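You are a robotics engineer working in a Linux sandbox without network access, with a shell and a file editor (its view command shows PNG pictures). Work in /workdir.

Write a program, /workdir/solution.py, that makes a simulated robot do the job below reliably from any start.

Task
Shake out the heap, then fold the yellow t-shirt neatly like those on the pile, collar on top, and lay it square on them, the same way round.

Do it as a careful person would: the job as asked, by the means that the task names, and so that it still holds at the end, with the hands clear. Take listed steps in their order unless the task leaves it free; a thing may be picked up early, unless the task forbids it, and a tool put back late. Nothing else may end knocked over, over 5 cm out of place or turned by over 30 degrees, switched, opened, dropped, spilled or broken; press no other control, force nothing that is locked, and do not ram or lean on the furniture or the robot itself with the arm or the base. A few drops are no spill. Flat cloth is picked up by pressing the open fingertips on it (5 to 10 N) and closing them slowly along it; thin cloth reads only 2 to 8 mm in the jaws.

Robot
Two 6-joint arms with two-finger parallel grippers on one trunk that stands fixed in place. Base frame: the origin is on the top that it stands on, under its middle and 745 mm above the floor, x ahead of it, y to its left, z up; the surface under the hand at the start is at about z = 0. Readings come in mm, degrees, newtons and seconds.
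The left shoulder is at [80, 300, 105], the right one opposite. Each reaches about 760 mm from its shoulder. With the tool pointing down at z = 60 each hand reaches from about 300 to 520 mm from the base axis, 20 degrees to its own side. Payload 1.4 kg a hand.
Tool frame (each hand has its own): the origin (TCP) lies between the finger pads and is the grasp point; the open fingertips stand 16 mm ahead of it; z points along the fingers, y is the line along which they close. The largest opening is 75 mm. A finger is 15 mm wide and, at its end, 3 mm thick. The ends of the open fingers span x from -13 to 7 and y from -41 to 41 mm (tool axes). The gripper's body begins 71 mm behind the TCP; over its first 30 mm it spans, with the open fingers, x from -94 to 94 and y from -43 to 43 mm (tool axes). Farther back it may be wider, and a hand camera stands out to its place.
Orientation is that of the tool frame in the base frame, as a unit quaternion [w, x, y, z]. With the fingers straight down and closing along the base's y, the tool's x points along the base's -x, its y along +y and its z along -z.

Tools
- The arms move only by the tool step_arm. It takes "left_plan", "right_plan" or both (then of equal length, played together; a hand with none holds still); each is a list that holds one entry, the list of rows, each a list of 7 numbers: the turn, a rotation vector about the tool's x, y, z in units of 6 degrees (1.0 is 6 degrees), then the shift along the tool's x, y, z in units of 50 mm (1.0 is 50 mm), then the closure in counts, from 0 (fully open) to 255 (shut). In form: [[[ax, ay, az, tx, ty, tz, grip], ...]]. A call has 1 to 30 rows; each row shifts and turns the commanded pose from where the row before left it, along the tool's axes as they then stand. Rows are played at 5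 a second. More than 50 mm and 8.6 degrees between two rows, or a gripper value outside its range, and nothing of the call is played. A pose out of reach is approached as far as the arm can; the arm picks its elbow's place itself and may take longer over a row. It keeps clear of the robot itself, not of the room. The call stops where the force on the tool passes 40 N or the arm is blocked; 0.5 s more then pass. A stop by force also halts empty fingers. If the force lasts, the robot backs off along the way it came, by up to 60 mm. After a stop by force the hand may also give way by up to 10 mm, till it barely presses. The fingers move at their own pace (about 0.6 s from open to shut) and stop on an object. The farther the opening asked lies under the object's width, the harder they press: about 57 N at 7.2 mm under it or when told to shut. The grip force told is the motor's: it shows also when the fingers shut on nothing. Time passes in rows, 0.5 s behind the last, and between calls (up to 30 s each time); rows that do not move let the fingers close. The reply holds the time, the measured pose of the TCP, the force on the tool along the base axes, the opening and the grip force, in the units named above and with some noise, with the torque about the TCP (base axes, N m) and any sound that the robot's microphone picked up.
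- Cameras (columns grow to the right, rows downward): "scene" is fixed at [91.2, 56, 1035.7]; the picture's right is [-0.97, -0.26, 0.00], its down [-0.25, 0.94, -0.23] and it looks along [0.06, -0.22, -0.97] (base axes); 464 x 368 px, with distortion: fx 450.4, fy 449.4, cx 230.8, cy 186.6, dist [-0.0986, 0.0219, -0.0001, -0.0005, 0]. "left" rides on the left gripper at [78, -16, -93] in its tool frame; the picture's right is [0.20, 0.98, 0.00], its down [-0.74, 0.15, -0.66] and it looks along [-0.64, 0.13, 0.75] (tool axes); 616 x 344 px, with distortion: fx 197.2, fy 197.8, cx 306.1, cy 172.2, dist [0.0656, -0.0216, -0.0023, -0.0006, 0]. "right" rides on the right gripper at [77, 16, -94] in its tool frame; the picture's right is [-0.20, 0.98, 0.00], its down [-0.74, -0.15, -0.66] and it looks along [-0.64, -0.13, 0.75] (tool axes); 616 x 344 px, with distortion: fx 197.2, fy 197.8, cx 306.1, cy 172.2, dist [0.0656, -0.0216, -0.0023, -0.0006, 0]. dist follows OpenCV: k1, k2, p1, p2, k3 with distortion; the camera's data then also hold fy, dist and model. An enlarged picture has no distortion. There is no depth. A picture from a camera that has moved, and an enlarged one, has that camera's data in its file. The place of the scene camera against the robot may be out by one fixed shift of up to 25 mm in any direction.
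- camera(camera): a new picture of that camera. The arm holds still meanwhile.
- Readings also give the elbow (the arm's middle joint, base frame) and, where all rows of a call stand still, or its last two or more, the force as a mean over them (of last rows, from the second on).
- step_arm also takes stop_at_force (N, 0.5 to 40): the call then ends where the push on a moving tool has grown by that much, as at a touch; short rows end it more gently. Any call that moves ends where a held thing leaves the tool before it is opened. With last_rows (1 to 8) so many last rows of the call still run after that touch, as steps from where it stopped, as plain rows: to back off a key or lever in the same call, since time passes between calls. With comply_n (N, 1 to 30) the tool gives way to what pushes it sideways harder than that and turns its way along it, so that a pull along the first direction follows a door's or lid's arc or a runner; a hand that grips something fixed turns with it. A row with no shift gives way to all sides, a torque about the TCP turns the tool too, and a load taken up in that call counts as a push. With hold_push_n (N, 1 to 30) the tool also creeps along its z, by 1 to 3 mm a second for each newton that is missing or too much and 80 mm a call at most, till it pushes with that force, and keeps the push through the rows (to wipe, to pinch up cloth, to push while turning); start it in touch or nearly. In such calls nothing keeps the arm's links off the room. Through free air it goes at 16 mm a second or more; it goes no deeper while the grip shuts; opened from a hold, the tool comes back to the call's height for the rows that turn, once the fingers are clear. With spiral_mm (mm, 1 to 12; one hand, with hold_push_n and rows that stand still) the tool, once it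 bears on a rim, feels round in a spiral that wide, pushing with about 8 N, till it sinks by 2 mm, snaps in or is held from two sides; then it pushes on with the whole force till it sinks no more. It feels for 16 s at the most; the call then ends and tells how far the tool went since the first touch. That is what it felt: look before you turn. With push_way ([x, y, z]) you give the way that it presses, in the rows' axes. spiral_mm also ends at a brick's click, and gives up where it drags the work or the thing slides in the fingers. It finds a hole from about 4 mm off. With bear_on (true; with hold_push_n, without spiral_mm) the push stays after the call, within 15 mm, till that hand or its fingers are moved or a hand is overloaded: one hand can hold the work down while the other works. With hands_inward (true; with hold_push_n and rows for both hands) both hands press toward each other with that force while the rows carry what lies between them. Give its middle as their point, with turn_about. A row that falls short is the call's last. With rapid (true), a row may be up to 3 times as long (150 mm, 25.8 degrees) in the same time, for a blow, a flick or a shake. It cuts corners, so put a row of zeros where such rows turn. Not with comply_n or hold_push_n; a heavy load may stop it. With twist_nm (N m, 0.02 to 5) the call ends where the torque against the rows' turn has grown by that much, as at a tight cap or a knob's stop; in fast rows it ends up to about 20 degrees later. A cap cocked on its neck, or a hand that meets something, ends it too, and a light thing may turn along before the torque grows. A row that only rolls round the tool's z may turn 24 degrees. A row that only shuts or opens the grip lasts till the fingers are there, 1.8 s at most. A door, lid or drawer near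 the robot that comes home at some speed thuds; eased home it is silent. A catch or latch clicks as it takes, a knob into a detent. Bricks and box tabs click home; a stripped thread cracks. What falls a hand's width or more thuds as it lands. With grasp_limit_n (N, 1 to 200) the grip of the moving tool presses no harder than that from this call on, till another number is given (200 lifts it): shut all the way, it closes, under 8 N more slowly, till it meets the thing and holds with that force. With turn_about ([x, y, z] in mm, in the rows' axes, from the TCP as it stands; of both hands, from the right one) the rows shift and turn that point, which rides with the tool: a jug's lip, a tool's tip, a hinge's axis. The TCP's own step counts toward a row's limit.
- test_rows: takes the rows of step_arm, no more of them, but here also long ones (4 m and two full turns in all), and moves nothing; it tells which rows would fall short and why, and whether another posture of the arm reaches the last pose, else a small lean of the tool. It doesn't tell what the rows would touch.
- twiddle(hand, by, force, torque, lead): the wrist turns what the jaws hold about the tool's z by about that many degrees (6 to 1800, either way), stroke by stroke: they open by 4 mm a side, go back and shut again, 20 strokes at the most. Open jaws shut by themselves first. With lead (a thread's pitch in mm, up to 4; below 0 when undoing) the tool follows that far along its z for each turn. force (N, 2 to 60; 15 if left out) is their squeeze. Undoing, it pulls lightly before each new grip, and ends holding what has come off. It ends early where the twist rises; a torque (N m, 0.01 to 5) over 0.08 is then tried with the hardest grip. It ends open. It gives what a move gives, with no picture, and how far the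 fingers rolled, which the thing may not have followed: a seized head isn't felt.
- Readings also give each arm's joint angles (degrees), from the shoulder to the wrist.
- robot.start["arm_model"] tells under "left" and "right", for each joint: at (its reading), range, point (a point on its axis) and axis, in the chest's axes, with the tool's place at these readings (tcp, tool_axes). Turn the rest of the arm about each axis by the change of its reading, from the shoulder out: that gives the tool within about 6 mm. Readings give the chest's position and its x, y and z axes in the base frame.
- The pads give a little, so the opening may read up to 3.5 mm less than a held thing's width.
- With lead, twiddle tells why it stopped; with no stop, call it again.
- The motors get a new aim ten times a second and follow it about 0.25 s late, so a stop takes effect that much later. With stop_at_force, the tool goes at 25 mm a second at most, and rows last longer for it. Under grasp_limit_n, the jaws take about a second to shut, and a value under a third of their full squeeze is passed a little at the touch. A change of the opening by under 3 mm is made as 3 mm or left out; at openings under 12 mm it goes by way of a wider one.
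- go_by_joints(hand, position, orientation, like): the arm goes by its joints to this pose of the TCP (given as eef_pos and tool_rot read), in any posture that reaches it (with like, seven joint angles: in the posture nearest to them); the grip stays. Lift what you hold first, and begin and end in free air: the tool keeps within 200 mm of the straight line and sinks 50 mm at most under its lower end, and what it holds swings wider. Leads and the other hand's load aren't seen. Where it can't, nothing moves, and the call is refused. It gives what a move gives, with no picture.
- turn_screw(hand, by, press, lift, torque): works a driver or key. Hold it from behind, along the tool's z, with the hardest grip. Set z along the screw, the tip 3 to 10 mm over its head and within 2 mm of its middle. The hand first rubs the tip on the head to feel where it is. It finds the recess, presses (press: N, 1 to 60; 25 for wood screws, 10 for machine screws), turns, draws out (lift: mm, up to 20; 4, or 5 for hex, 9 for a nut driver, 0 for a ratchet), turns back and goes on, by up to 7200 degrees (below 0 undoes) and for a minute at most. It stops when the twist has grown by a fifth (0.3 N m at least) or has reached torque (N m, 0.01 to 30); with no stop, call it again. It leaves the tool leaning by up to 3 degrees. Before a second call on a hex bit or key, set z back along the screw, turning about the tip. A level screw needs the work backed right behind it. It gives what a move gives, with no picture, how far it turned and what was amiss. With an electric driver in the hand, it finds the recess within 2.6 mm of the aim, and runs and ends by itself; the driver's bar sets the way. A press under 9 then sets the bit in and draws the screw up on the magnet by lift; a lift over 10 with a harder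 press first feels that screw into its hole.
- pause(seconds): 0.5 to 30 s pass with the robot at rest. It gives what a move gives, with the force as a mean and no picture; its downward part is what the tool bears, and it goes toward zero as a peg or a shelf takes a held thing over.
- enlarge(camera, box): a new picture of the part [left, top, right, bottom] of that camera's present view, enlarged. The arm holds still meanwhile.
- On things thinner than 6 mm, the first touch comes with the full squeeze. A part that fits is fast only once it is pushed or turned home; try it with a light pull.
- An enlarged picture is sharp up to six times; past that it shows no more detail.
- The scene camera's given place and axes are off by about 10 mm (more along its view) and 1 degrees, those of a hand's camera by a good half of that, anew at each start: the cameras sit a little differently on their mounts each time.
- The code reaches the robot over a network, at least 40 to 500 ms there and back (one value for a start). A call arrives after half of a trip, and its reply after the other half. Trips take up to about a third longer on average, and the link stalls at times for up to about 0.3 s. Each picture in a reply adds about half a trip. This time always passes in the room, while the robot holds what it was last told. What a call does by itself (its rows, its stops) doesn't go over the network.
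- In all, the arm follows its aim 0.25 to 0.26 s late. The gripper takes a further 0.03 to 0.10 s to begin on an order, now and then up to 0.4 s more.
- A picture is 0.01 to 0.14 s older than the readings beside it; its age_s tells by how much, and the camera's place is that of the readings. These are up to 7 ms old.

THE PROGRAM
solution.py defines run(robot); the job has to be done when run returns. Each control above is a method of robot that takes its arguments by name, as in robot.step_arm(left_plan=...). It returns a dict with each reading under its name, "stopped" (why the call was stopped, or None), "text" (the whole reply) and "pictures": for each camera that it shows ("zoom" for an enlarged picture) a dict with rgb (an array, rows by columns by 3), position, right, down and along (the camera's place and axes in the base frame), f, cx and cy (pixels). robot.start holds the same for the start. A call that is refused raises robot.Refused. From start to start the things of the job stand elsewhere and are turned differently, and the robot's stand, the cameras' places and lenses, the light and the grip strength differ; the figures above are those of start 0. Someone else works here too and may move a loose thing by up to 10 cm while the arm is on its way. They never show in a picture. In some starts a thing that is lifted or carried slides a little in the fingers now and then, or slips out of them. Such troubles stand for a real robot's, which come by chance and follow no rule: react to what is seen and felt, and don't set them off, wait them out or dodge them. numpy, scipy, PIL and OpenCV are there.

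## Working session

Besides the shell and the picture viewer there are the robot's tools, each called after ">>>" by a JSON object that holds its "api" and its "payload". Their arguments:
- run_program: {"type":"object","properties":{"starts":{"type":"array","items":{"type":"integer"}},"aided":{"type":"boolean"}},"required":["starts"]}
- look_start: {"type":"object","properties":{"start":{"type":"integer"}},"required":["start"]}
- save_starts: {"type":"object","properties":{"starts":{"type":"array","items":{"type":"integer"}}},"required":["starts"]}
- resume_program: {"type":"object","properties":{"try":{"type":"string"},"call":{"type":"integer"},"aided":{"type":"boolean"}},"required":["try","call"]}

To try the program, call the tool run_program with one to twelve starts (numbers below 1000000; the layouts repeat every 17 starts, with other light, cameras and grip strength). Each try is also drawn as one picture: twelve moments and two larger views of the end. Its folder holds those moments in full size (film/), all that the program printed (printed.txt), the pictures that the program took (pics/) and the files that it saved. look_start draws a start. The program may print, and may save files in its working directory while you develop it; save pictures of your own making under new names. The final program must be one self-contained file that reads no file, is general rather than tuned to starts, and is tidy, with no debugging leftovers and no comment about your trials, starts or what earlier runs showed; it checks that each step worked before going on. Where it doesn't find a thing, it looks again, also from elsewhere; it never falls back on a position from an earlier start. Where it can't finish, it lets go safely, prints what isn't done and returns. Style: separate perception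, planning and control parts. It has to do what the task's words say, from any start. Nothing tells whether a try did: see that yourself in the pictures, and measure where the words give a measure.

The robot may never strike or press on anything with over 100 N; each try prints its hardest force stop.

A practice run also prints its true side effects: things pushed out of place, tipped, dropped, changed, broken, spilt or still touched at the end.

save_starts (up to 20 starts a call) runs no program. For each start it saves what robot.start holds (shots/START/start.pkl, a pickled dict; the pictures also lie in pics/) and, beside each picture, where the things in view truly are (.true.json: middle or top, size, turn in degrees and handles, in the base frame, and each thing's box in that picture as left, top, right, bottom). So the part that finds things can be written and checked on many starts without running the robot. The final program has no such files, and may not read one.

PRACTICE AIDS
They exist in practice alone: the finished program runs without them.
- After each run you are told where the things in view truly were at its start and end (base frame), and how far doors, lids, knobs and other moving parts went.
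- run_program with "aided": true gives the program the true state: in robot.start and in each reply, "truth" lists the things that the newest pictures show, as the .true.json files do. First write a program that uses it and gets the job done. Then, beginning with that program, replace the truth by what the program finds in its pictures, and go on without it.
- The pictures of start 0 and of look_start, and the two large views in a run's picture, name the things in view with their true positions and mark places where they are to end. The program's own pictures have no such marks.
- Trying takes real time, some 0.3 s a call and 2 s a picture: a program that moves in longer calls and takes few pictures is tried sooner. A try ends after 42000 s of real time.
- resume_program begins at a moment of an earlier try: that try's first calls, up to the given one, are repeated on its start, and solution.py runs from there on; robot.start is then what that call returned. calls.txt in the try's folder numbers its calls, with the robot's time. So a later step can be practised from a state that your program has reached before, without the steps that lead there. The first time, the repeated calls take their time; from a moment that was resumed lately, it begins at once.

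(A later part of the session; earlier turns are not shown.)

```bash
cd /workdir && cat src/h_moves.py src/j_job.py src/dev.py; cat tmp/sol019.py
```

```text
from f_station import *
# =============================================================================
# Control: handling the cloth and the pile
# =============================================================================

EMPTY_GAP, ONE_LAYER_GAP = 0.4, 1.0
PILE_PRESS = 20.0


def stiffness(hand, point):
    """How many newtons the fingertips press for each mm that they are aimed below the table."""
    return np.interp(np.linalg.norm(point[:2] - foot(hand)), [170, 260, 350, 450, 560], [4.5, 2.8, 2.4, 1.8, 1.0])


class Handler:
    """Pinches cloth, and hangs, lays and carries it; slides the pile."""

    def __init__(self, station):
        self.station, self.arms, self.cell = station, station.arms, station.cell

    def empty(self, hands, least=EMPTY_GAP):
        return [hand for hand in hands if self.arms.gap(hand) < least]

    def press(self, poses, force, opening):
        """Sets the open fingertips down at these poses, pressing with about that force."""
        arms, stiff = self.arms, {hand: stiffness(hand, p) for hand, p in poses.items()}
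        paths = {hand: np.vstack([arms.now[hand], (arms.now[hand] + p) / 2, p + np.c_[[15, 7, 4 - force / stiff[hand]]] * UP])
                 for hand, p in poses.items()}
        for _ in range(4):
            with contextlib.suppress(Bumped):
                arms.play(paths, opening)
            amiss = {hand: force - arms.force(hand)[2] for hand in poses}
            paths = {hand: arms.now[hand] - np.c_[[0, min(0.8 * lack / stiff[hand], 6)]] * UP
                     for hand, lack in amiss.items() if not -10 < lack < 4}
            if not paths:
                return

    def pinch(self, grips, closed):
        """Closes the fingers along the table; a hand that stays empty tries again, harder and farther in."""
        arms, hands = self.arms, list(grips)
        for force, inward in ((12, 0), (16, 6), (19, 13)):
            opening = {hand: grips[hand].opening + inward for hand in hands}
            landing = {hand: grips[hand].landing(closed[hand]) - np.r_[inward * grips[hand].outward, np.zeros(4)] for hand in hands}
            if inward:
                arms.play({hand: np.array([arms.now[hand], closed[hand] + 20 * UP, p + 35 * UP]) for hand, p in landing.items()})
                arms.grip(opening)
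            self.press(landing, force, opening)
            sweep = np.array([0, 0.4, 0.65, 0.85, 0.97, 0.99, 1.0])[:, None]
            arms.play({hand: arms.now[hand] + sweep * (closed[hand] - grips[hand].landing(closed[hand]) - 0.5 * UP) for hand in hands},
                      {hand: opening[hand] * np.array([0.85, 0.62, 0.4, 0.18, 0, 0]) for hand in hands})
            self.station.robot.note('pinched', {h: tips_of(arms.measured(h)) - np.r_[grips[h].point, 0] for h in hands})  # DEV
            hands = self.empty(hands, ONE_LAYER_GAP)
            if not hands:
                return
        if self.empty(hands):
            raise Missed("the fingers did not catch the cloth")

    def hover(self, poses, opening):
        """Brings the hands over these poses, if they can get there."""
        for rise in (60, 40):
            up = self.cell.rows({**self.arms.now, **poses}, {hand: [p + rise * UP] for hand, p in poses.items()}, (), 80, 20)
            legs = up and self.cell.route(self.arms.now, {hand: up[hand][-1] for hand in poses}, 135)
            if legs:
                for paths in legs:
                    self.arms.play(paths, opening)
                return True
        return False

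    def take(self, ways):
        """Makes the pinch of the first of these ways that the hands can get to, and gives that way."""
        for way in ways:
            grips, closed = way[:2]
            if self.hover({hand: grip.landing(closed[hand]) for hand, grip in grips.items()},
                          {hand: grip.opening for hand, grip in grips.items()}):
                self.station.robot.note('take', closed, {h: p[-1] for h, p in way[2].items()})  # DEV
                self.pinch(grips, closed)
                self.station.robot.probe('pinched', closed)  # DEV
                return way
        raise NoWay("the hands cannot get to the cloth")

    def let_go(self, ways):
        """Opens the fingers so that only the one on the given side moves, which lets the cloth fall that way, and lifts them."""
        arms = self.arms
        slipped = self.empty(ways)
        self.station.robot.probe('held', ways, True)  # DEV
        rise, stroke = {'A': (1, 0), 'B': (6, 28), 'C': (1, 22)}[V['release']]
        for opening in (48, 34, 20, 8):
            keys = {}
            for hand, way in ways.items():
                closing = tool_axes(arms.now[hand])[:, 1]
                ahead = np.r_[np.sign(closing[:2] @ way) * closing[:2], np.zeros(4)]
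                opened = arms.now[hand] + opening / 2 * (ahead + abs(closing[2]) * UP) + rise * UP
                keys[hand] = opened + np.c_[[0, stroke, stroke + 6]] * opening / 48 * ahead + np.c_[[0, 0.5, 45]] * UP
            paths = self.cell.rows({**arms.now, **{hand: way[0] for hand, way in keys.items()}},
                                   {hand: way[1 + (not stroke):] for hand, way in keys.items()}, (), 22.0, 20.0)
            if paths and self.cell.worst_strain(arms.now, {hand: np.array([arms.now[hand], way[0]]) for hand, way in keys.items()}) < 1.3:
                break
        else:
            paths = {hand: way[0] + np.c_[[0, 12, 25]] * UP for hand, way in keys.items()}
        arms.play({hand: np.linspace(arms.now[hand], way[0], 4) for hand, way in keys.items()},
                  {hand: max(opening, 30) * np.array([0.4, 0.75, 1.0]) + arms.gap(hand) for hand in ways})
        self.station.robot.note('opened', opening, slipped)  # DEV
        self.station.robot.probe('opened', ways)  # DEV
        arms.play(paths)
        self.station.robot.probe('off', ways)  # DEV

    def carry(self, moves, pace=40.0, aim=None):
        """Makes one move, or two at once; `aim`, called where they are highest, tells by how much to shift their end."""
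        _, _, paths, courses = self.take(carries(self.cell, self.arms.now, moves, pace))
        if aim:
            top = sum(tips_of(path)[:, 2] for path in paths.values()).argmax() + 1
            self.arms.play({hand: path[:top] for hand, path in paths.items()})
            self.station.robot.probe('top', paths)  # DEV
            shift = np.r_[aim(), np.zeros(4)]
            for share in (1.0, 0.5, 0.0):
                rest = {hand: path[top:] + np.c_[np.minimum(np.linspace(0.3, 2, len(path) - top), 1)] * share * shift
                        for hand, path in paths.items()}
                rest = self.cell.rows(self.arms.now, rest, (), 1.5 * pace, 20)
                if rest:
                    break
            paths = rest or {hand: path[top - 1:] for hand, path in paths.items()}
        self.arms.play(paths)
        self.let_go({hand: unit(course[-1, :2] - course[-2, :2]) for hand, course in courses.items()})

    def stretch(self, hang, widest):
        """Draws the raised hands apart until the cloth is taut."""
        hang.span = widest
        self.arms.move(sequence(hang.aloft(565, HANG_HEIGHT)), pace=10, stop_at_force=7)
        left, right = (tips_of(self.arms.measured(hand)) for hand in SIDE)
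        hang.span = np.linalg.norm(left - right) - 12

    def shake_out(self, pairs, lay):
        """Holds the cloth up by the first pair of grips that can be made, shakes it and lays it out."""
        _, _, paths, hang = self.take(way for grips in pairs for way in lifts(self.cell, self.arms.now, grips, lay.widest))
        self.arms.play(paths)
        if lay.widest:
            self.stretch(hang, lay.widest)
        self.station.robot.note('span', hang.span)  # DEV
        self.arms.play(hang.laying(self.arms.now, lay))
        self.let_go({hand: direction(lay.stroke * side) for hand, side in SIDE.items()})

    def slide(self, hand, path):
        """Presses the open fingers on the pile and takes it along the path, making up for the arm's give."""
        arms = self.arms
        self.station.travel({hand: path[0] + 60 * UP}, 190, {hand: OPEN})
        arms.play({hand: np.linspace(arms.now[hand], path[0], 4)})
        arms.play({hand: np.vstack([np.tile(path[0], (7, 1)), path])}, hold_push_n=PILE_PRESS)
        for _ in range(2):
            lag = path[-1, :2] - arms.measured(hand)[:2]
            if np.linalg.norm(lag) > 10:
                self.push_by(hand, lag)
        self.push_by(hand, arms.measured(hand)[:2] - arms.now[hand][:2])
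        arms.play({hand: arms.now[hand] + np.array([[0], [15], [40], [65]]) * UP})
        self.station.robot.note('crept', arms.read(hand)[0] - arms.aim[hand][0])  # DEV
        arms.settle(hand)
        self.station.robot.note('settled', arms.read(hand)[0] - arms.aim[hand][0])  # DEV

    def push_by(self, hand, shift):
        shares = np.linspace(0, 1, 2 + int(np.linalg.norm(shift) / 15))[:, None]
        self.arms.play({hand: self.arms.now[hand] + shares * np.r_[shift, np.zeros(4)]}, hold_push_n=PILE_PRESS)
from h_moves import *
# =============================================================================
# The job
# =============================================================================

PACKET_TOP = PILE_TOP + 14.0


class Job:
    def __init__(self, robot):
        self.station = Station(robot)
        self.handler = Handler(self.station)
        self.arms, self.cell = self.station.arms, self.station.cell
        self.cloth = self.frame = self.pile_place = self.pile_hand = None

    def prepare(self):
        self.pile_hand, glimpsed = self.station.spot_pile()
        self.cell.open_side = SIDE[self.pile_hand]
        area, centre = pink_patch(self.station.view_from_above(self.pile_hand, glimpsed))
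        self.pile_place = centre if area else glimpsed
        self.station.robot.note('pile at', glimpsed, area, centre)  # DEV
        self.station.calibrate(self.pile_place)

    def locate(self, name, points, guess, shift=80, turn=25):
        self.station.park()
        self.cloth = self.station.look()
        self.frame, fit = match(self.cloth, points, guess, shift, turn)
        self.station.robot.show(name, self.cloth.rgb, [], [self.cloth.outline, self.frame.place(points)])  # DEV
        self.station.robot.note('located', name, self.frame.origin, round(self.frame.heading, 1), round(fit, 2), self.cloth.area)  # DEV
        return fit

    def open_heap(self):
        self.station.park()
        self.cloth = self.station.look()
        self.handler.shake_out([outer_grips(self.cloth)], BY_CUFFS)
        return self.locate('cuff', pattern(end=295), Frame([480, 45 * self.cell.open_side], 180))

    def hang_by_hem(self, lay=BY_HEM):
        self.handler.shake_out([hem_grips(self.cloth, self.frame)], lay)
        return self.locate('hem', pattern(), Frame([155, 0], lay.slant * self.cell.open_side))

    def fold_by_hanging(self, lay=BY_SIDE):
        side = self.cell.open_side
        hands = (self.pile_hand, OTHER[self.pile_hand])
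        self.handler.shake_out([dict(zip(hands, fold_line_grips(self.cloth, self.frame, side, inset)))
                                for inset in (15, 24, 35, 50)], lay)
        return self.locate('sidehang', pattern([-side]), Frame([325, 228 * side], -90 * side))

    def carry(self, moves, pace=40.0):
        """Makes the moves at once if the arms can, else one after the other."""
        try:
            self.handler.carry(moves, pace)
        except NoWay:
            if len(moves) == 1:
                raise
            self.station.robot.note('one by one')  # DEV
            for move in moves:
                self.handler.carry([move], pace)

    def fold_side(self, side, folded, name='side'):
        moves = side_fold(self.cloth, self.frame, side)
        if moves:
            self.carry(moves)
            self.locate(name, pattern(folded), self.frame, 20, 5)

    def fold_across(self):
        drag = max(self.frame.place([[SHOULDER, SIDE_FOLD], [SHOULDER, -SIDE_FOLD]])[:, 0].max() - TABLE_DEPTH, 0)
        expected = Frame(self.frame.place([-drag, 0]), self.frame.heading)

        def aim():
            cloth = self.station.look(); collar = FOLDED[FOLDED[:, 0] > 325]
            self.frame, fit = match(cloth, collar, expected, 50, 0)
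            self.station.robot.show('aim', cloth.rgb, [], [cloth.outline, self.frame.place(collar)])  # DEV
            self.station.robot.note('aim', drag, fit, self.frame.place([SHOULDER, 0]) - expected.place([SHOULDER, 0]))  # DEV
            return (self.frame.place([SHOULDER, 0]) - expected.place([SHOULDER, 0])) * (fit > 0.6)

        self.handler.carry(cross_fold(self.cloth, self.frame, drag), 45.0, aim)
        return self.locate('half', FOLDED, expected, 50, 10)

    def find_pile(self, colour=pink, z=PILE_TOP):
        return find_pile(self.station.view_from_above(self.pile_hand, self.pile_place), colour, z)

    def fetch_pile(self, home):
        hand = self.pile_hand
        for goal in pile_places(self.cloth, self.frame, home):
            self.cell.pile = goal
            possible = any(carries(self.cell, self.arms.now, stacking(self.cloth, self.frame, goal), 45.0))
            self.cell.pile = None
            if possible:
                self.station.robot.note('goal', goal.place(FOLDED_MIDDLE), goal.heading)  # DEV
                self.handler.slide(hand, sliding(self.cell, hand, home, goal, PILE_TOP))
                return self.look_at_pile('pile', pink, PILE_TOP, goal)[0]
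        raise NoWay("there is no place where both hands reach the pile")

    def look_at_pile(self, name, colour, z, guess):
        self.station.stand_clear(self.pile_hand)
        top = self.station.look(colour, z - 4)
        frame, fit = match(top, FOLDED, guess, 40, 20)
        self.station.robot.show(name, top.rgb, [], [top.outline, frame.place(FOLDED)])  # DEV
        self.station.robot.note('located', name, frame.place(FOLDED_MIDDLE), round(frame.heading, 1), round(fit, 2), top.area)  # DEV
        return frame, fit

    def lay_on(self, pile):
        self.cell.pile = pile
        self.handler.carry(stacking(self.cloth, self.frame, pile), 45.0)
        return self.look_at_pile('laid', yellow, PACKET_TOP, pile)

    def return_pile(self, pile, home):
        self.cell.pile = None
        self.handler.slide(self.pile_hand, sliding(self.cell, self.pile_hand, pile, home, PACKET_TOP))
        return self.find_pile(yellow, PACKET_TOP)
import os,time,json,pickle,sys,traceback
import numpy as np
np.set_printoptions(precision=1,suppress=True,linewidth=220)
def start_no():
    import re
    return int(re.search(r'start(\d+)',os.getcwd()).group(1))
class Log:
    """wraps robot: logs every call to log.txt"""
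    def __init__(s,robot):
        s._r=robot; s.start=robot.start; s.Refused=robot.Refused; s.t0=time.time(); s.n=0; s.f=open('log.txt','w'); s.truth=robot.start.get('truth'); s.recs=open('recs.pkl','wb')
    def note(s,*a):
        print('#',*a,file=s.f,flush=True)
    def keep(s,*a):
        with open('keep.pkl','ab') as f: pickle.dump((s.n,)+a,f)
    def show(s,name,rgb,marks=(),lines=()):
        import cv2
        im=np.ascontiguousarray(rgb[120:,420:1380][::-1,::-1,::-1]); cv2.imwrite(f'map_{s.n:03d}_{name}.png',im)
        with open('maps.pkl','ab') as f: pickle.dump((f'map_{s.n:03d}_{name}.png',marks,lines,s.truth),f)
    probing=False
    def probe(s,name,hands,scene=False):
        if not s.probing: return
        import cv2
        for h in hands:
            im=s.camera(camera=h)['pictures'][h]['rgb']; cv2.imwrite(f'probe_{s.stage}_{name}_{h}.jpg',im[...,::-1])
        if scene: s.scene_probe(name)
    def __getattr__(s,name):
        fn=getattr(s._r,name)
        def call(**kw):
            r=fn(**kw); s.n+=1
            o=f"{s.n} {name} real={time.time()-s.t0:.0f} t={r.get('time_s')} "+' '.join(f'{k}={len(v[0]) if k.endswith("plan") else v}' for k,v in kw.items())
            for h in ('left','right'):
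                if h+'_plan' in kw and h+'_eef_pos' in r:
                    o+=f" | {h[0]} {np.round(r[h+'_eef_pos'],1).tolist()} F={np.round(r[h+'_contact_force']).astype(int).tolist()} gap={r[h+'_finger_gap']}"
            if r.get('stopped'): o+=' STOP '+r['stopped'][:90]
            ex=[l for l in r['text'].split('\n') if not l.startswith(('left_','right_','left joints','right joints','hardest','stops so','chest','time_s','taken','stopped')) and 'times' not in l]
            if ex: o+=' TEXT '+'; '.join(ex)
            if r.get('truth') and r.get('pictures'):
                s.truth=r['truth']
                for t in r['truth']:
                    if 'yellow' in t['name']: o+=f" TRUE own={np.array(t['own_corners']).astype(int).tolist()} neck={np.array(t['neck']).astype(int).tolist()} open={t['lies_open']} top={t['top_z']}"
            print(o,file=s.f,flush=True)
            pickle.dump((s.n,name,kw,{k:v for k,v in r.items() if k!='pictures'}),s.recs); s.recs.flush()
            return r
        return call
    def shirt(s):
        return [t for t in s.truth if 'yellow' in t['name']][0]
def guarded(fn):
    def run(robot):
        r=Log(robot)
        try: fn(r)
        except Exception: r.note(traceback.format_exc())
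        print(' '*2500)
    return run
def stream(f):
    f=open(f,'rb'); o=[]
    while True:
        try:o.append(pickle.load(f))
        except EOFError: return o
def dry(J):
    """in a dry run, the looks give a made-up shirt near the expected place"""
    if 'tmp' not in os.getcwd(): return
    sys.path.insert(0,'/workdir/tmp'); import lm,j_job as j
    rng=np.random.default_rng(start_no()); g=lm.side_of(start_no())
    t=[t for t in J.station.robot.start['truth'] if 'pink' in t['name']] or [dict(centre=[55,583],yaw=-104)]; home=j.Frame(np.array(t[0]['centre'][:2]),t[0]['yaw']+90,j.FOLDED_MIDDLE)
    def jog(F,k=1): return j.Frame(F.place([200,0])+rng.normal(0,8*k,2),F.heading+rng.normal(0,2.5*k),[200,0])
    def locate(name,points,guess,*a):
        J.station.park(); J.frame=jog(guess,.2 if a else 1); J.cloth=lm.synth(points if name in ('cuff','half') else j.pattern([k for k in (1,-1) if (points[:,1]*k).max()<120]),J.frame,g>0 and name=='hem'); J.station.robot.note('located',name); return .95
    def look_at_pile(name,c,z,guess): J.station.stand_clear(J.pile_hand); return jog(guess),.9
    J.station.robot.scene_probe=lambda n:0; real=j.match; j.match=lambda c,p,guess,*a:(jog(guess),.9)
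    J.locate=locate; J.look_at_pile=look_at_pile
    import f_station; j.pink_patch=f_station.pink_patch=lambda v,z=0:(2e4*(v.position[1]*g>0),home.place(j.FOLDED_MIDDLE)); j.find_pile=lambda *a:(home,.9)
def things(robot):
    return [(t['name'][7:10],t['centre'][:2],t.get('yaw')) for t in robot.truth or []]
import sys; sys.path.insert(0,'/workdir/src')
from j_job import *
from dev import *
@guarded
def run(robot):
    s=start_no(); J=Job(robot)
    def scene_probe(name):
        robot.show('p'+robot.stage,TableMap([J.station.scene()]).rgb)
    robot.scene_probe=scene_probe; dry(J)
    V['release'],V['depth']={0:('A',38),1:('B',38),2:('C',38),5:('A',30),8:('B',30),12:('C',30),3:('A',38),4:('B',38),6:('C',38),7:('A',30),10:('B',30),16:('C',30)}.get(s%17,('A',38))
    robot.note('variant',V)
    J.prepare(); g=J.cell.open_side; robot.keep('state',J.cell.offsets,J.station.correction)
    J.open_heap(); robot.probing=True; robot.stage='1'; fit=J.hang_by_hem()
    if fit<.45: return
    robot.stage='2'
    if J.cloth.flower is not None: J.fold_by_hanging(); robot.stage='3'; J.fold_side(g,(1,-1))
    else: J.fold_side(g,[g]); robot.stage='3'; J.fold_side(-g,(1,-1))
    robot.probing=False
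    for side in (g,-g): J.fold_side(side,(1,-1),'tuck')
    robot.probing=True; robot.stage='4'
    J.fold_across()
    home,fit=J.find_pile(); robot.note('home',home.place(FOLDED_MIDDLE),home.heading,fit,things(robot))
    pile=J.fetch_pile(home); robot.note(things(robot)); robot.stage='5'
    try: J.lay_on(pile); robot.note(things(robot))
    except NoWay as e: robot.note('NoWay',e)
    end,fit=J.return_pile(pile,home); robot.note('end',end.place(FOLDED_MIDDLE),end.heading,fit,things(robot))
```

```bash
cd /workdir; cat solution.py; echo ------; cat tmp/fake.py; echo ------; cat tmp/dry.sh tmp/ed.py tmp/sum.sh; echo -----; cat tmp/e18.py
```

```text
import sys; sys.path.insert(0,'/workdir/src')
from j_job import *
from dev import *
@guarded
def run(robot):
    s=start_no(); J=Job(robot); dry(J); S=J.station; A=J.arms; C=J.cell; rng=np.random.default_rng(s)
    J.prepare(); robot.keep('state',C.offsets,S.correction)
    V['release']='C'; J.open_heap(); cloth=J.cloth; rim=np.c_[cloth.outline[::20],np.zeros(len(cloth.outline[::20]))]
    def snap(h,kind):
        p=robot.camera(camera=h)['pictures'][h]; robot.keep('pic',h,kind,{k:v for k,v in A.reading.items() if k.startswith(('left_','right_'))},p)
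    for h,side in SIDE.items():
        n=3000; other=C.obstacle(OTHER[h],A.now[OTHER[h]])
        xy=np.c_[rng.uniform(140,570,n),rng.uniform(-220,380,n)*side]; head=np.degrees(np.arctan2(*(xy-foot(h)).T[::-1]))
        P=np.c_[xy,rng.uniform(90,200,n),head+rng.uniform(-105,105,n),rng.uniform(-50,50,(n,2))]
        P=P[C.strain(h,P,other)<.3]; sight=(rim-C.obstacle(h,P)[0][:,None,CAMERA_BALL])@tool_axes(P); x,y,z=np.moveaxis(sight,-1,0)
        down=np.degrees(np.arctan2(-x,z)); aside=np.degrees(np.arctan2(abs(y),np.hypot(x,z)))
        P=list(P[((down>2)&(down<75)&(aside<52)&((down<35)|(aside>28))).mean(1)>.3][:26])
        while P:
            p=P.pop(int(np.argmin([np.linalg.norm((q-A.now[h])/[4,4,4,1,1,1]) for q in P])))
            try: S.travel({h:p},90,{h:OPEN}); snap(h,'air')
            except Setback as e: robot.note(e)
        done=0
        for _ in range(400):
            xy=np.array([rng.uniform(150,490),rng.uniform(-220,330)*side])
            if not -110<lookup(cloth.inside,xy)<-70 or np.linalg.norm(xy-J.pile_place)<290: continue
            spin=bearing(xy-foot(h))+rng.uniform(-100,100); pairs,cost=C.choices(h,np.r_[xy,0],spin)
            if not len(pairs) or C.strain(h,pairs[0,0],other)>.5 or direction(spin)@unit(cloth.centre-xy)<-.1: continue
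            p=pairs[0,0]
            try:
                if not J.handler.hover({h:p},{h:45.}): continue
                snap(h,'hover'); J.handler.press({h:p},12,{h:45.}); snap(h,'press')
                A.play({h:A.now[h]+np.linspace(0,20,4)[:,None]*np.r_[direction(p[3]+90),0,0,0,0]}); snap(h,'push')
                A.play({h:np.array([A.now[h],p+20*UP,p+40*UP])}); snap(h,'hover')
            except Setback as e: robot.note(e)
            done+=1
            if done==4: break
        S.park([h])
    J.locate('cuff',pattern(end=295),J.frame)
------
import sys,os,pickle,json,time,importlib.util,numpy as np
from scipy.spatial.transform import Rotation
class Fake:
    class Refused(Exception): pass
    def __init__(s,n):
        n=n if os.path.exists(f'/workdir/shots/{n}') else n%17
        s.start=pickle.load(open(f'/workdir/shots/{n}/start.pkl','rb')); s.start['truth']=json.load(open(f'/workdir/shots/{n}/pics/000_scene.true.json'))['things']; s.r=dict(s.start); s.r['text']=''
    def step_arm(s,rapid=False,**kw):
        s.r=dict(s.r); s.r['pictures']={}; s.r['stopped']=None
        for h in ('left','right'):
            if h+'_plan' not in kw: continue
            p=np.array(s.r[h+'_eef_pos']);R=Rotation.from_quat(s.r[h+'_tool_rot'],scalar_first=True); rows=np.array(kw[h+'_plan'][0]); assert len(rows)<=30
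            for w in rows:
                assert np.linalg.norm(w[:3])*6<=8.6*(3 if rapid else 1) and np.linalg.norm(w[3:6])<=(3 if rapid else 1),w
                p=p+R.apply(w[3:6]*50);R=R*Rotation.from_rotvec(w[:3]*6,degrees=True)
            if 'stop_at_force' in kw and (p+R.apply([0,0,16]))[2]<0: p[2]-=(p+R.apply([0,0,16]))[2]-1; s.r['stopped']='stopped in row 3'
            s.r[h+'_eef_pos']=p.tolist();s.r[h+'_tool_rot']=R.as_quat(scalar_first=True).tolist();s.r[h+'_finger_gap']=max(4,round(75*(1-w[6]/255),1))
            s.r[h+'_contact_force']=[0,0,max(0,3*(-(p+R.apply([0,0,16]))[2]))]
        s.r['time_s']=round(s.r['time_s']+0.6+0.2*len(rows),1); return s.r
    def go_by_joints(s,**k): return s.r
    def pause(s,seconds): return s.r
    def camera(s,camera): return dict(text='',stopped=None,truth=s.start['truth'],pictures={camera:s.start['pictures'][camera]})
    def enlarge(s,camera,box): return dict(text='',stopped=None,truth=s.start['truth'],pictures={'zoom':s.start['pictures'][camera]})
if __name__=='__main__':
    sp=importlib.util.spec_from_file_location('sol','/workdir/solution.py');m=importlib.util.module_from_spec(sp);sp.loader.exec_module(m)
    for n in map(int,sys.argv[1:]):
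        d=f'/workdir/tmp/f_start{n}';os.system('rm -rf '+d);os.makedirs(d,exist_ok=True);os.chdir(d);f=Fake(n);t=time.time()
        so=sys.stdout;sys.stdout=open('out.txt','w');m.run(f);sys.stdout=so
        L=open('log.txt').read(); print(n,'sim',f.r['time_s'],'cpu',round(time.time()-t,1),[l.strip()[:110] for l in L.strip().split('\n') if 'solution.py' in l or 'Error' in l or 'etback' in l])
------
cd /workdir; a=("$@"); n=$(( (${#a[@]}+1)/2 )); (python tmp/fake.py ${a[@]:0:n} > tmp/o1.txt 2>&1 & python tmp/fake.py ${a[@]:n} > tmp/o2.txt 2>&1; wait); cat tmp/o1.txt tmp/o2.txt | cut -c1-330
def sub(f,a,b):
    f='/workdir/src/'+f+'.py'; s=open(f).read(); assert s.count(a)==1,(f,a,s.count(a)); open(f,'w').write(s.replace(a,b))
def part(f,a,b,new):
    f='/workdir/src/'+f+'.py'; s=open(f).read(); i=s.index(a); j=s.index(b,i) if b else len(s); open(f,'w').write(s[:i]+new+s[j:])
# sum.sh RUN [regex]
for d in $(ls -d /workdir/runs/$1_* | sort -t t -k3 -n); do echo "== ${d##*/}"; grep -E "${2:-STOP|SLIP|Setback|NoWay|Error|Refused|reach}" $d/log.txt | grep -v "stop_at_force\|raise \|left the tool" | cut -c1-${3:-260}; done
-----
from h2 import *
Q0=np.array([[505,116,16,-73,7,-29],[166,153,20,-75,-28,5],[181,-149,16,10,-6,0],[470,-44,20,-2,28,-1],[159,48,22,-104,0,-22],[493,160,17,-4,21,-4],[350,0,16,0,0,0],[300,250,70,0,0,0]])*1.
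def diff(A,B):
    o=''
    for h,g in SIDE.items():
        Q=Q0*[1,g,1,g,1,g]; t,a=offset_tool(h,Q[:,:3],tool_axes(Q),-A[0][h]); t,a=offset_tool(h,t,a,B[0][h])
        r=(t-B[2])@B[1]@A[1].T; e=A[2]+r*(Q[:,2:3]-A[2][2])/r[:,2:]-Q[:,:3]; cant=np.degrees(a[:,2,1]-tool_axes(Q)[:,2,1])
        o+=f' {np.linalg.norm(e,axis=1).max():.0f}/{(t[:,2]-Q[:,2]).mean():.1f}/{abs(cant).max():.1f}'
    return o
for s in sys.argv[1:]:
    off,corr,(scene,si,to),cloth,P=pics(s); F=match(cloth,pattern(end=295),Frame([480,45*side_of(int(s))],180))[0]; pts,out=flat_edge(cloth,F); R=[]; t0=time.time()
    old=(off,corr[0],corr[0]@scene.position+corr[1])
    for sl in (np.s_[:],np.s_[0::3],np.s_[1::3]):
        C=Calibration(scene)
        for h,t,r in si: C.add_sighting(h,t,r)
        for h,t in to: C.add_touch(h,t)
        C.fit(); first=(C.offsets,C.scene_turn,C.true_eye)
        r=(pts-old[2])@old[1]
        for h in SIDE:
            S=[(tool(r_,h),p) for hh,k,r_,p in P if hh==h and k=='air'][sl]
            rr=r@C.scene_turn.T; C.add_survey(h,S,C.true_eye+rr*(3-C.true_eye[2])/rr[:,2:],out)
        C.fit(); R.append((C.offsets,C.scene_turn,C.true_eye))
        if len(R)==1: n=[len(e) for e in C.evidence.values()]; v=np.degrees(np.r_[C.offsets['left'],C.offsets['right']])
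    print(s,n,v,'old',diff(old,R[0]),'| first',diff(first,R[0]),'| a',diff(R[1],R[0]),'| b',diff(R[2],R[0]),round(time.time()-t0))
```

```bash
cd /workdir && cat tmp/lm.py; echo -----; cat tmp/maps.py; echo ----; cat tmp/pr.py; echo ----; cat tmp/h2.py; ls runs | tail -30; df -h /workdir | tail -1
```

```text
import sys,glob,time; sys.path.insert(0,'/workdir/src')
from g_shirt import *
from dev import stream
class T: pass
def load(f):
    t=T(); t.rgb=np.zeros(MAP_SHAPE+(3,),np.uint8); t.rgb[120:,420:1380]=cv2.imread(f)[::-1,::-1,::-1]; t.seen=ndimage.binary_closing(t.rgb.max(-1)>0,iterations=2); return t
def each(pat,names=None):
    for d in sorted(glob.glob('/workdir/runs/'+pat),key=lambda r:(r.split('_')[0],int(r.split('start')[-1].split('_')[0]))):
        try: M=stream(d+'/maps.pkl')
        except FileNotFoundError: continue
        for f,marks,lines,truth in M:
            if names and f[8:-4] not in names: continue
            y=[t for t in truth or [] if 'yellow' in t['name']]
            yield d.split('/')[-1]+' '+f[4:-4],load(d+'/'+f),y[0] if y else None
class Sheet:
    def __init__(s,sc=.5,box=(60,640,-380,380)): s.ims=[]; s.sc=sc; s.box=box
    def add(s,rgb,text='',pts=(),pts2=(),box=None):
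        x0,x1,y0,y1=[int(v) for v in (box if box is not None else s.box)]; P=400
        im=np.pad(rgb,((P,P),(P,P),(0,0)))[x0+140+P:x1+140+P,y0+900+P:y1+900+P][::-1,::-1,::-1]
        im=cv2.resize(np.ascontiguousarray(im),None,fx=s.sc,fy=s.sc,interpolation=cv2.INTER_AREA if s.sc<1 else cv2.INTER_CUBIC)
        for q,c,r in ((pts,(0,0,255),1),(pts2,(255,0,0),3)):
            for p in q: cv2.circle(im,(int((y1-p[1]-.5)*s.sc),int((x1-p[0]-.5)*s.sc)),r,c,-1)
        for k,t in enumerate(text.split('\n')): cv2.putText(im,t,(3,14+14*k),0,.45,(0,0,200),1)
        s.ims.append(im)
    def save(s,cols=4,name='a'):
        h=max(i.shape[0] for i in s.ims); w=max(i.shape[1] for i in s.ims); ims=[np.pad(i,((0,h-i.shape[0]),(0,w-i.shape[1]),(0,0))) for i in s.ims]
        while len(ims)%cols: ims.append(ims[0]*0)
        cv2.imwrite(f'/workdir/tmp/{name}.png',np.vstack([np.hstack(ims[i:i+cols]) for i in range(0,len(ims),cols)]))
import json,pickle
def picture(f):
    p={k:(np.array(v) if isinstance(v,list) else v) for k,v in json.load(open(f[:-4]+'.json')).items()}; p['rgb']=cv2.imread(f)[...,::-1]; return p
def side_of(s): return 1 if s%17 in (3,4,6,7,9,10,14,16) else -1
def synth(points,F,flower=False):
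    t=T(); t.rgb=np.full(MAP_SHAPE+(3,),150,np.uint8); t.seen=np.ones(MAP_SHAPE,bool)
    cv2.fillPoly(t.rgb,[(F.place(points)-MAP_ORIGIN)[:,::-1].round().astype(np.int32)],(240,200,50))
    if flower: cv2.circle(t.rgb,tuple(int(v) for v in (F.place(FLOWER)-MAP_ORIGIN)[::-1]),35,(90,110,230),-1)
    return Cloth(t)
np.set_printoptions(precision=1,suppress=True,linewidth=200)
def explain(C,now,paths,every=2):
    from c_reach import joint_angles,tool_axes,linkage,BALL_RADII,JOINT_LIMITS
    n=len(next(iter(paths.values())))
    for k in range(0,n,every):
        o=''; B={}; bad=False
        for h in SIDE:
            p=paths[h][k] if h in paths else now[h]; a,room=joint_angles(h,p[:3],tool_axes(p)); B[h]=linkage(h,a)[2]; d=np.degrees(a); m=np.minimum(d-JOINT_LIMITS[0],JOINT_LIMITS[1]-d)
            cl=C.clearance(h,B[h]); bad|=min(m.min(),room,cl)<0
            o+=f" {p.round().astype(int).tolist()} j{m.argmin()+1}:{m.min():.0f} rm{room:.0f} cl{cl:.0f} |"
        G=np.linalg.norm(B['left'][:,None]-B['right'],axis=-1)-BALL_RADII[:,None]-BALL_RADII
        if bad or G.min()<20 or k==0 or k>=n-every: print(k,o,round(G.min()),[int(v) for v in np.unravel_index(G.argmin(),G.shape)])
-----
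# maps.py RUNGLOB [namepattern] [cols] [scale] [x0 x1 y0 y1]
import sys,glob,fnmatch; sys.path.insert(0,'/workdir/src')
from b_sight import *
from dev import stream
a=sys.argv; pats=(a[2] if len(a)>2 else '*').split(','); cols=int(a[3]) if len(a)>3 else 4; sc=float(a[4]) if len(a)>4 else .5
x0,x1,y0,y1=map(int,a[5:9]) if len(a)>5 else (60,640,-380,380)
ds=[]
for g in a[1].split(','): ds+=sorted(glob.glob('/workdir/tmp/'+g if g[0] in 'fs' else f'/workdir/runs/{g}' + ('' if 'start' in g else '_*')),key=lambda r:int(r.split('start')[-1].split('_')[0]))
def px(p): return (int((y1-p[1])*sc),int((x1-p[0])*sc))
ims=[]
for d in ds:
    try: M=stream(d+'/maps.pkl')
    except FileNotFoundError: continue
    if pats==['last']: M=M[-1:]
    for f,marks,lines,truth in M:
        if pats!=['last'] and not any(fnmatch.fnmatch(f,f'*{p}*') for p in pats): continue
        im=cv2.imread(d+'/'+f); X=700; Y=480
        im=cv2.resize(im[X-x1:X-x0,Y-y1:Y-y0],None,fx=sc,fy=sc,interpolation=cv2.INTER_AREA if sc<1 else cv2.INTER_CUBIC)
        for l in lines[1:]: cv2.polylines(im,[np.array([px(p) for p in l])],True,(255,0,255),1)
        for p in marks: cv2.circle(im,px(p),2,(0,0,255),-1)
        tx=d.split('start')[-1]+' '+f[4:-4]
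        for t in truth or []:
            if 'yellow' in t['name']:
                tx+=f" {t['lies_open']}"
                for p,n in zip(t['own_corners']+[t['neck']],'hiBAN'): u=px(p); cv2.putText(im,n,(u[0]-4,u[1]+4),0,.4,(200,0,0),1)
        cv2.putText(im,tx,(3,14),0,.5,(0,0,255),1); ims.append(im)
while len(ims)%cols: ims.append(ims[0]*0)
cv2.imwrite('/workdir/tmp/a.png',np.vstack([np.hstack(ims[i:i+cols]) for i in range(0,len(ims),cols)]))
----
# pr.py RUN starts stages names [scale] [crop]
import sys,glob,cv2,numpy as np,os
a=sys.argv; sc=float(a[5]) if len(a)>5 else .75; c=[int(v) for v in a[6].split(',')] if len(a)>6 else (160,50,470,290)
rows=[]
for s in a[2].split(','):
    for st in a[3].split(','):
        row=[]
        for h in ('left','right'):
            for n in a[4].split(','):
                f=f'/workdir/runs/{a[1]}_start{s}/probe_{st}_{n}_{h}.jpg'
                im=cv2.imread(f) if os.path.exists(f) else np.zeros((344,616,3),np.uint8)
                im=cv2.resize(im,(616,344))[c[1]:c[3],c[0]:c[2]]; im=cv2.resize(im,None,fx=sc,fy=sc,interpolation=cv2.INTER_AREA if sc<1 else cv2.INTER_CUBIC)
                cv2.putText(im,f'{s} {st} {n} {h[0]}',(3,13),0,.45,(0,0,255),1); row.append(im)
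        rows.append(np.hstack(row))
cv2.imwrite('/workdir/tmp/a.png',np.vstack(rows))
----
import sys; sys.path.insert(0,'/workdir/tmp')
from hm import *
from d_calib import *
def pics(s,run='020'):
    d=f'/workdir/runs/{run}_start{s}'; K=stream(d+'/keep.pkl'); st=[k for k in K if k[1]=='state'][0]
    cloth=Cloth(load(d+'/'+stream(d+'/maps.pkl')[0][0]))
    return st[2],st[3],[k for k in K if k[1]=='calib'][0][2:],cloth,[k[2:] for k in K if k[1]=='pic']
TIP_CORNERS=np.array([[7.,-39.,16.],[7.,39.,16.]])
def tips_px(rgbs,expected):
    light=np.mean([np.log(cv2.GaussianBlur(im.max(-1).astype(np.float32),(0,0),.7)+10) for im in rgbs],0); out=[]
    for u,v in expected.round().astype(int):
        w=light[v-35:v+45,u-40:u+40]; w=w-ndimage.grey_closing(w,(1,41))
        dark=largest_patch(w<np.percentile(w,3)/2); top=np.flatnonzero(dark.sum(1)>=2)[0]
        out.append([u-40+np.flatnonzero(dark[top]).mean(),v-35+top-.5])
    return np.array(out),light
def local(p,r,h):
    tcp,axes=tool(r,h); return View(p,axes.T,-axes.T@tcp)
def rim_px(v,loc,tips,gap,cloth,balls):
    m=cv2.morphologyEx(yellow(cv2.GaussianBlur(v.rgb,(0,0),.8)).astype(np.uint8),cv2.MORPH_CLOSE,disk(1))
    C=[c[:,0] for c in cv2.findContours(m,cv2.RETR_EXTERNAL,cv2.CHAIN_APPROX_NONE)[0] if len(c)>60]
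    if not C: return np.zeros((0,2))
    px=np.vstack(C)[::4].astype(float); tp=tips.mean(0)+(tips-tips.mean(0))*(gap+3)/78
    d=px[:,None]-tp; ok=(px>2).all(1)&(px<v.size-3).all(1)&~((d[:,:,1]>-8).any(1)&(d[:,0,0]>-10-1.1*d[:,0,1].clip(0))&(d[:,1,0]<10+1.1*d[:,1,1].clip(0)))
    px=px[ok]
    if not len(px): return px
    rays=v.rays(px); rays/=np.linalg.norm(rays,axis=1)[:,None]; P=v.on_level(px,2.)
    ok=(rays[:,2]<-.2)&(abs(lookup(cloth.inside,P))<30/np.maximum(-rays[:,2],.4))&lookup(cloth.seen,P)&(cloth.F.local(P[:,:2])[:,0]<150)&(lookup(cloth.sd,P)>20)
    ok&=(np.linalg.norm(np.cross((balls-v.position)[None],rays[:,None]),axis=-1)>BALL_RADII+15).all(1)
    return px[ok]
def evidence(s):
    off,corr,cal,cloth,P=pics(s); D=[]; TP={}; cloth.F=match(cloth,pattern(end=295),Frame([480,45*side_of(int(s))],180))[0]; cloth.sd=depth_within(cloth.seen)
    for h in SIDE:
        Q=[q for q in P if q[0]==h]
        if not Q: continue
        loc=local(Q[0][3],Q[0][2],h); tips=tips_px([q[3]['rgb'] for q in Q if q[1]=='air'],loc.pixels(TIP_CORNERS))[0]; r_=loc.rays(tips); TP[h]=(loc.position,r_/np.linalg.norm(r_,axis=1)[:,None])
        for _,kind,r,p in Q:
            tcp,axes=tool(r,h); t,a=offset_tool(h,tcp,axes,off[h]); turn=a@axes.T; v=View(p,turn,t-turn@tcp)
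            px=rim_px(v,loc,tips,r[h+'_finger_gap'],cloth,linkage(OTHER[h],joint_angles(OTHER[h],*tool(r,OTHER[h]))[0])[2])
            if len(px)>20:
                l=local(p,r,h); rays=l.rays(px); D.append(dict(h=h,kind=kind,tool=(tcp,axes),cam=l.position,rays=rays/np.linalg.norm(rays,axis=1)[:,None],F=np.array(r[h+'_contact_force']),px=px,q=joint_angles(h,tcp,axes)[0],ja=r[h+'_joint angles']))
    return off,corr,cal,cloth,D,TP
018_start2
018_start3
018_start4
018_start5
018_start6
018_start7
019_start0
019_start1
019_start10
019_start12
019_start16
019_start2
019_start3
019_start4
019_start5
019_start6
019_start7
019_start8
020_start0
020_start1
020_start10
020_start11
020_start12
020_start13
020_start14
020_start15
020_start3
020_start7
020_start8
020_start9
/dev/vda        252G  5.1G   77G   7% /
```

```bash
cd /workdir && python tmp/maps.py 019_start4,019_start12,019_start5,019_start16 hem,side,half,laid 5 0.5 100 640 -400 380
```

```text
(no output)
```

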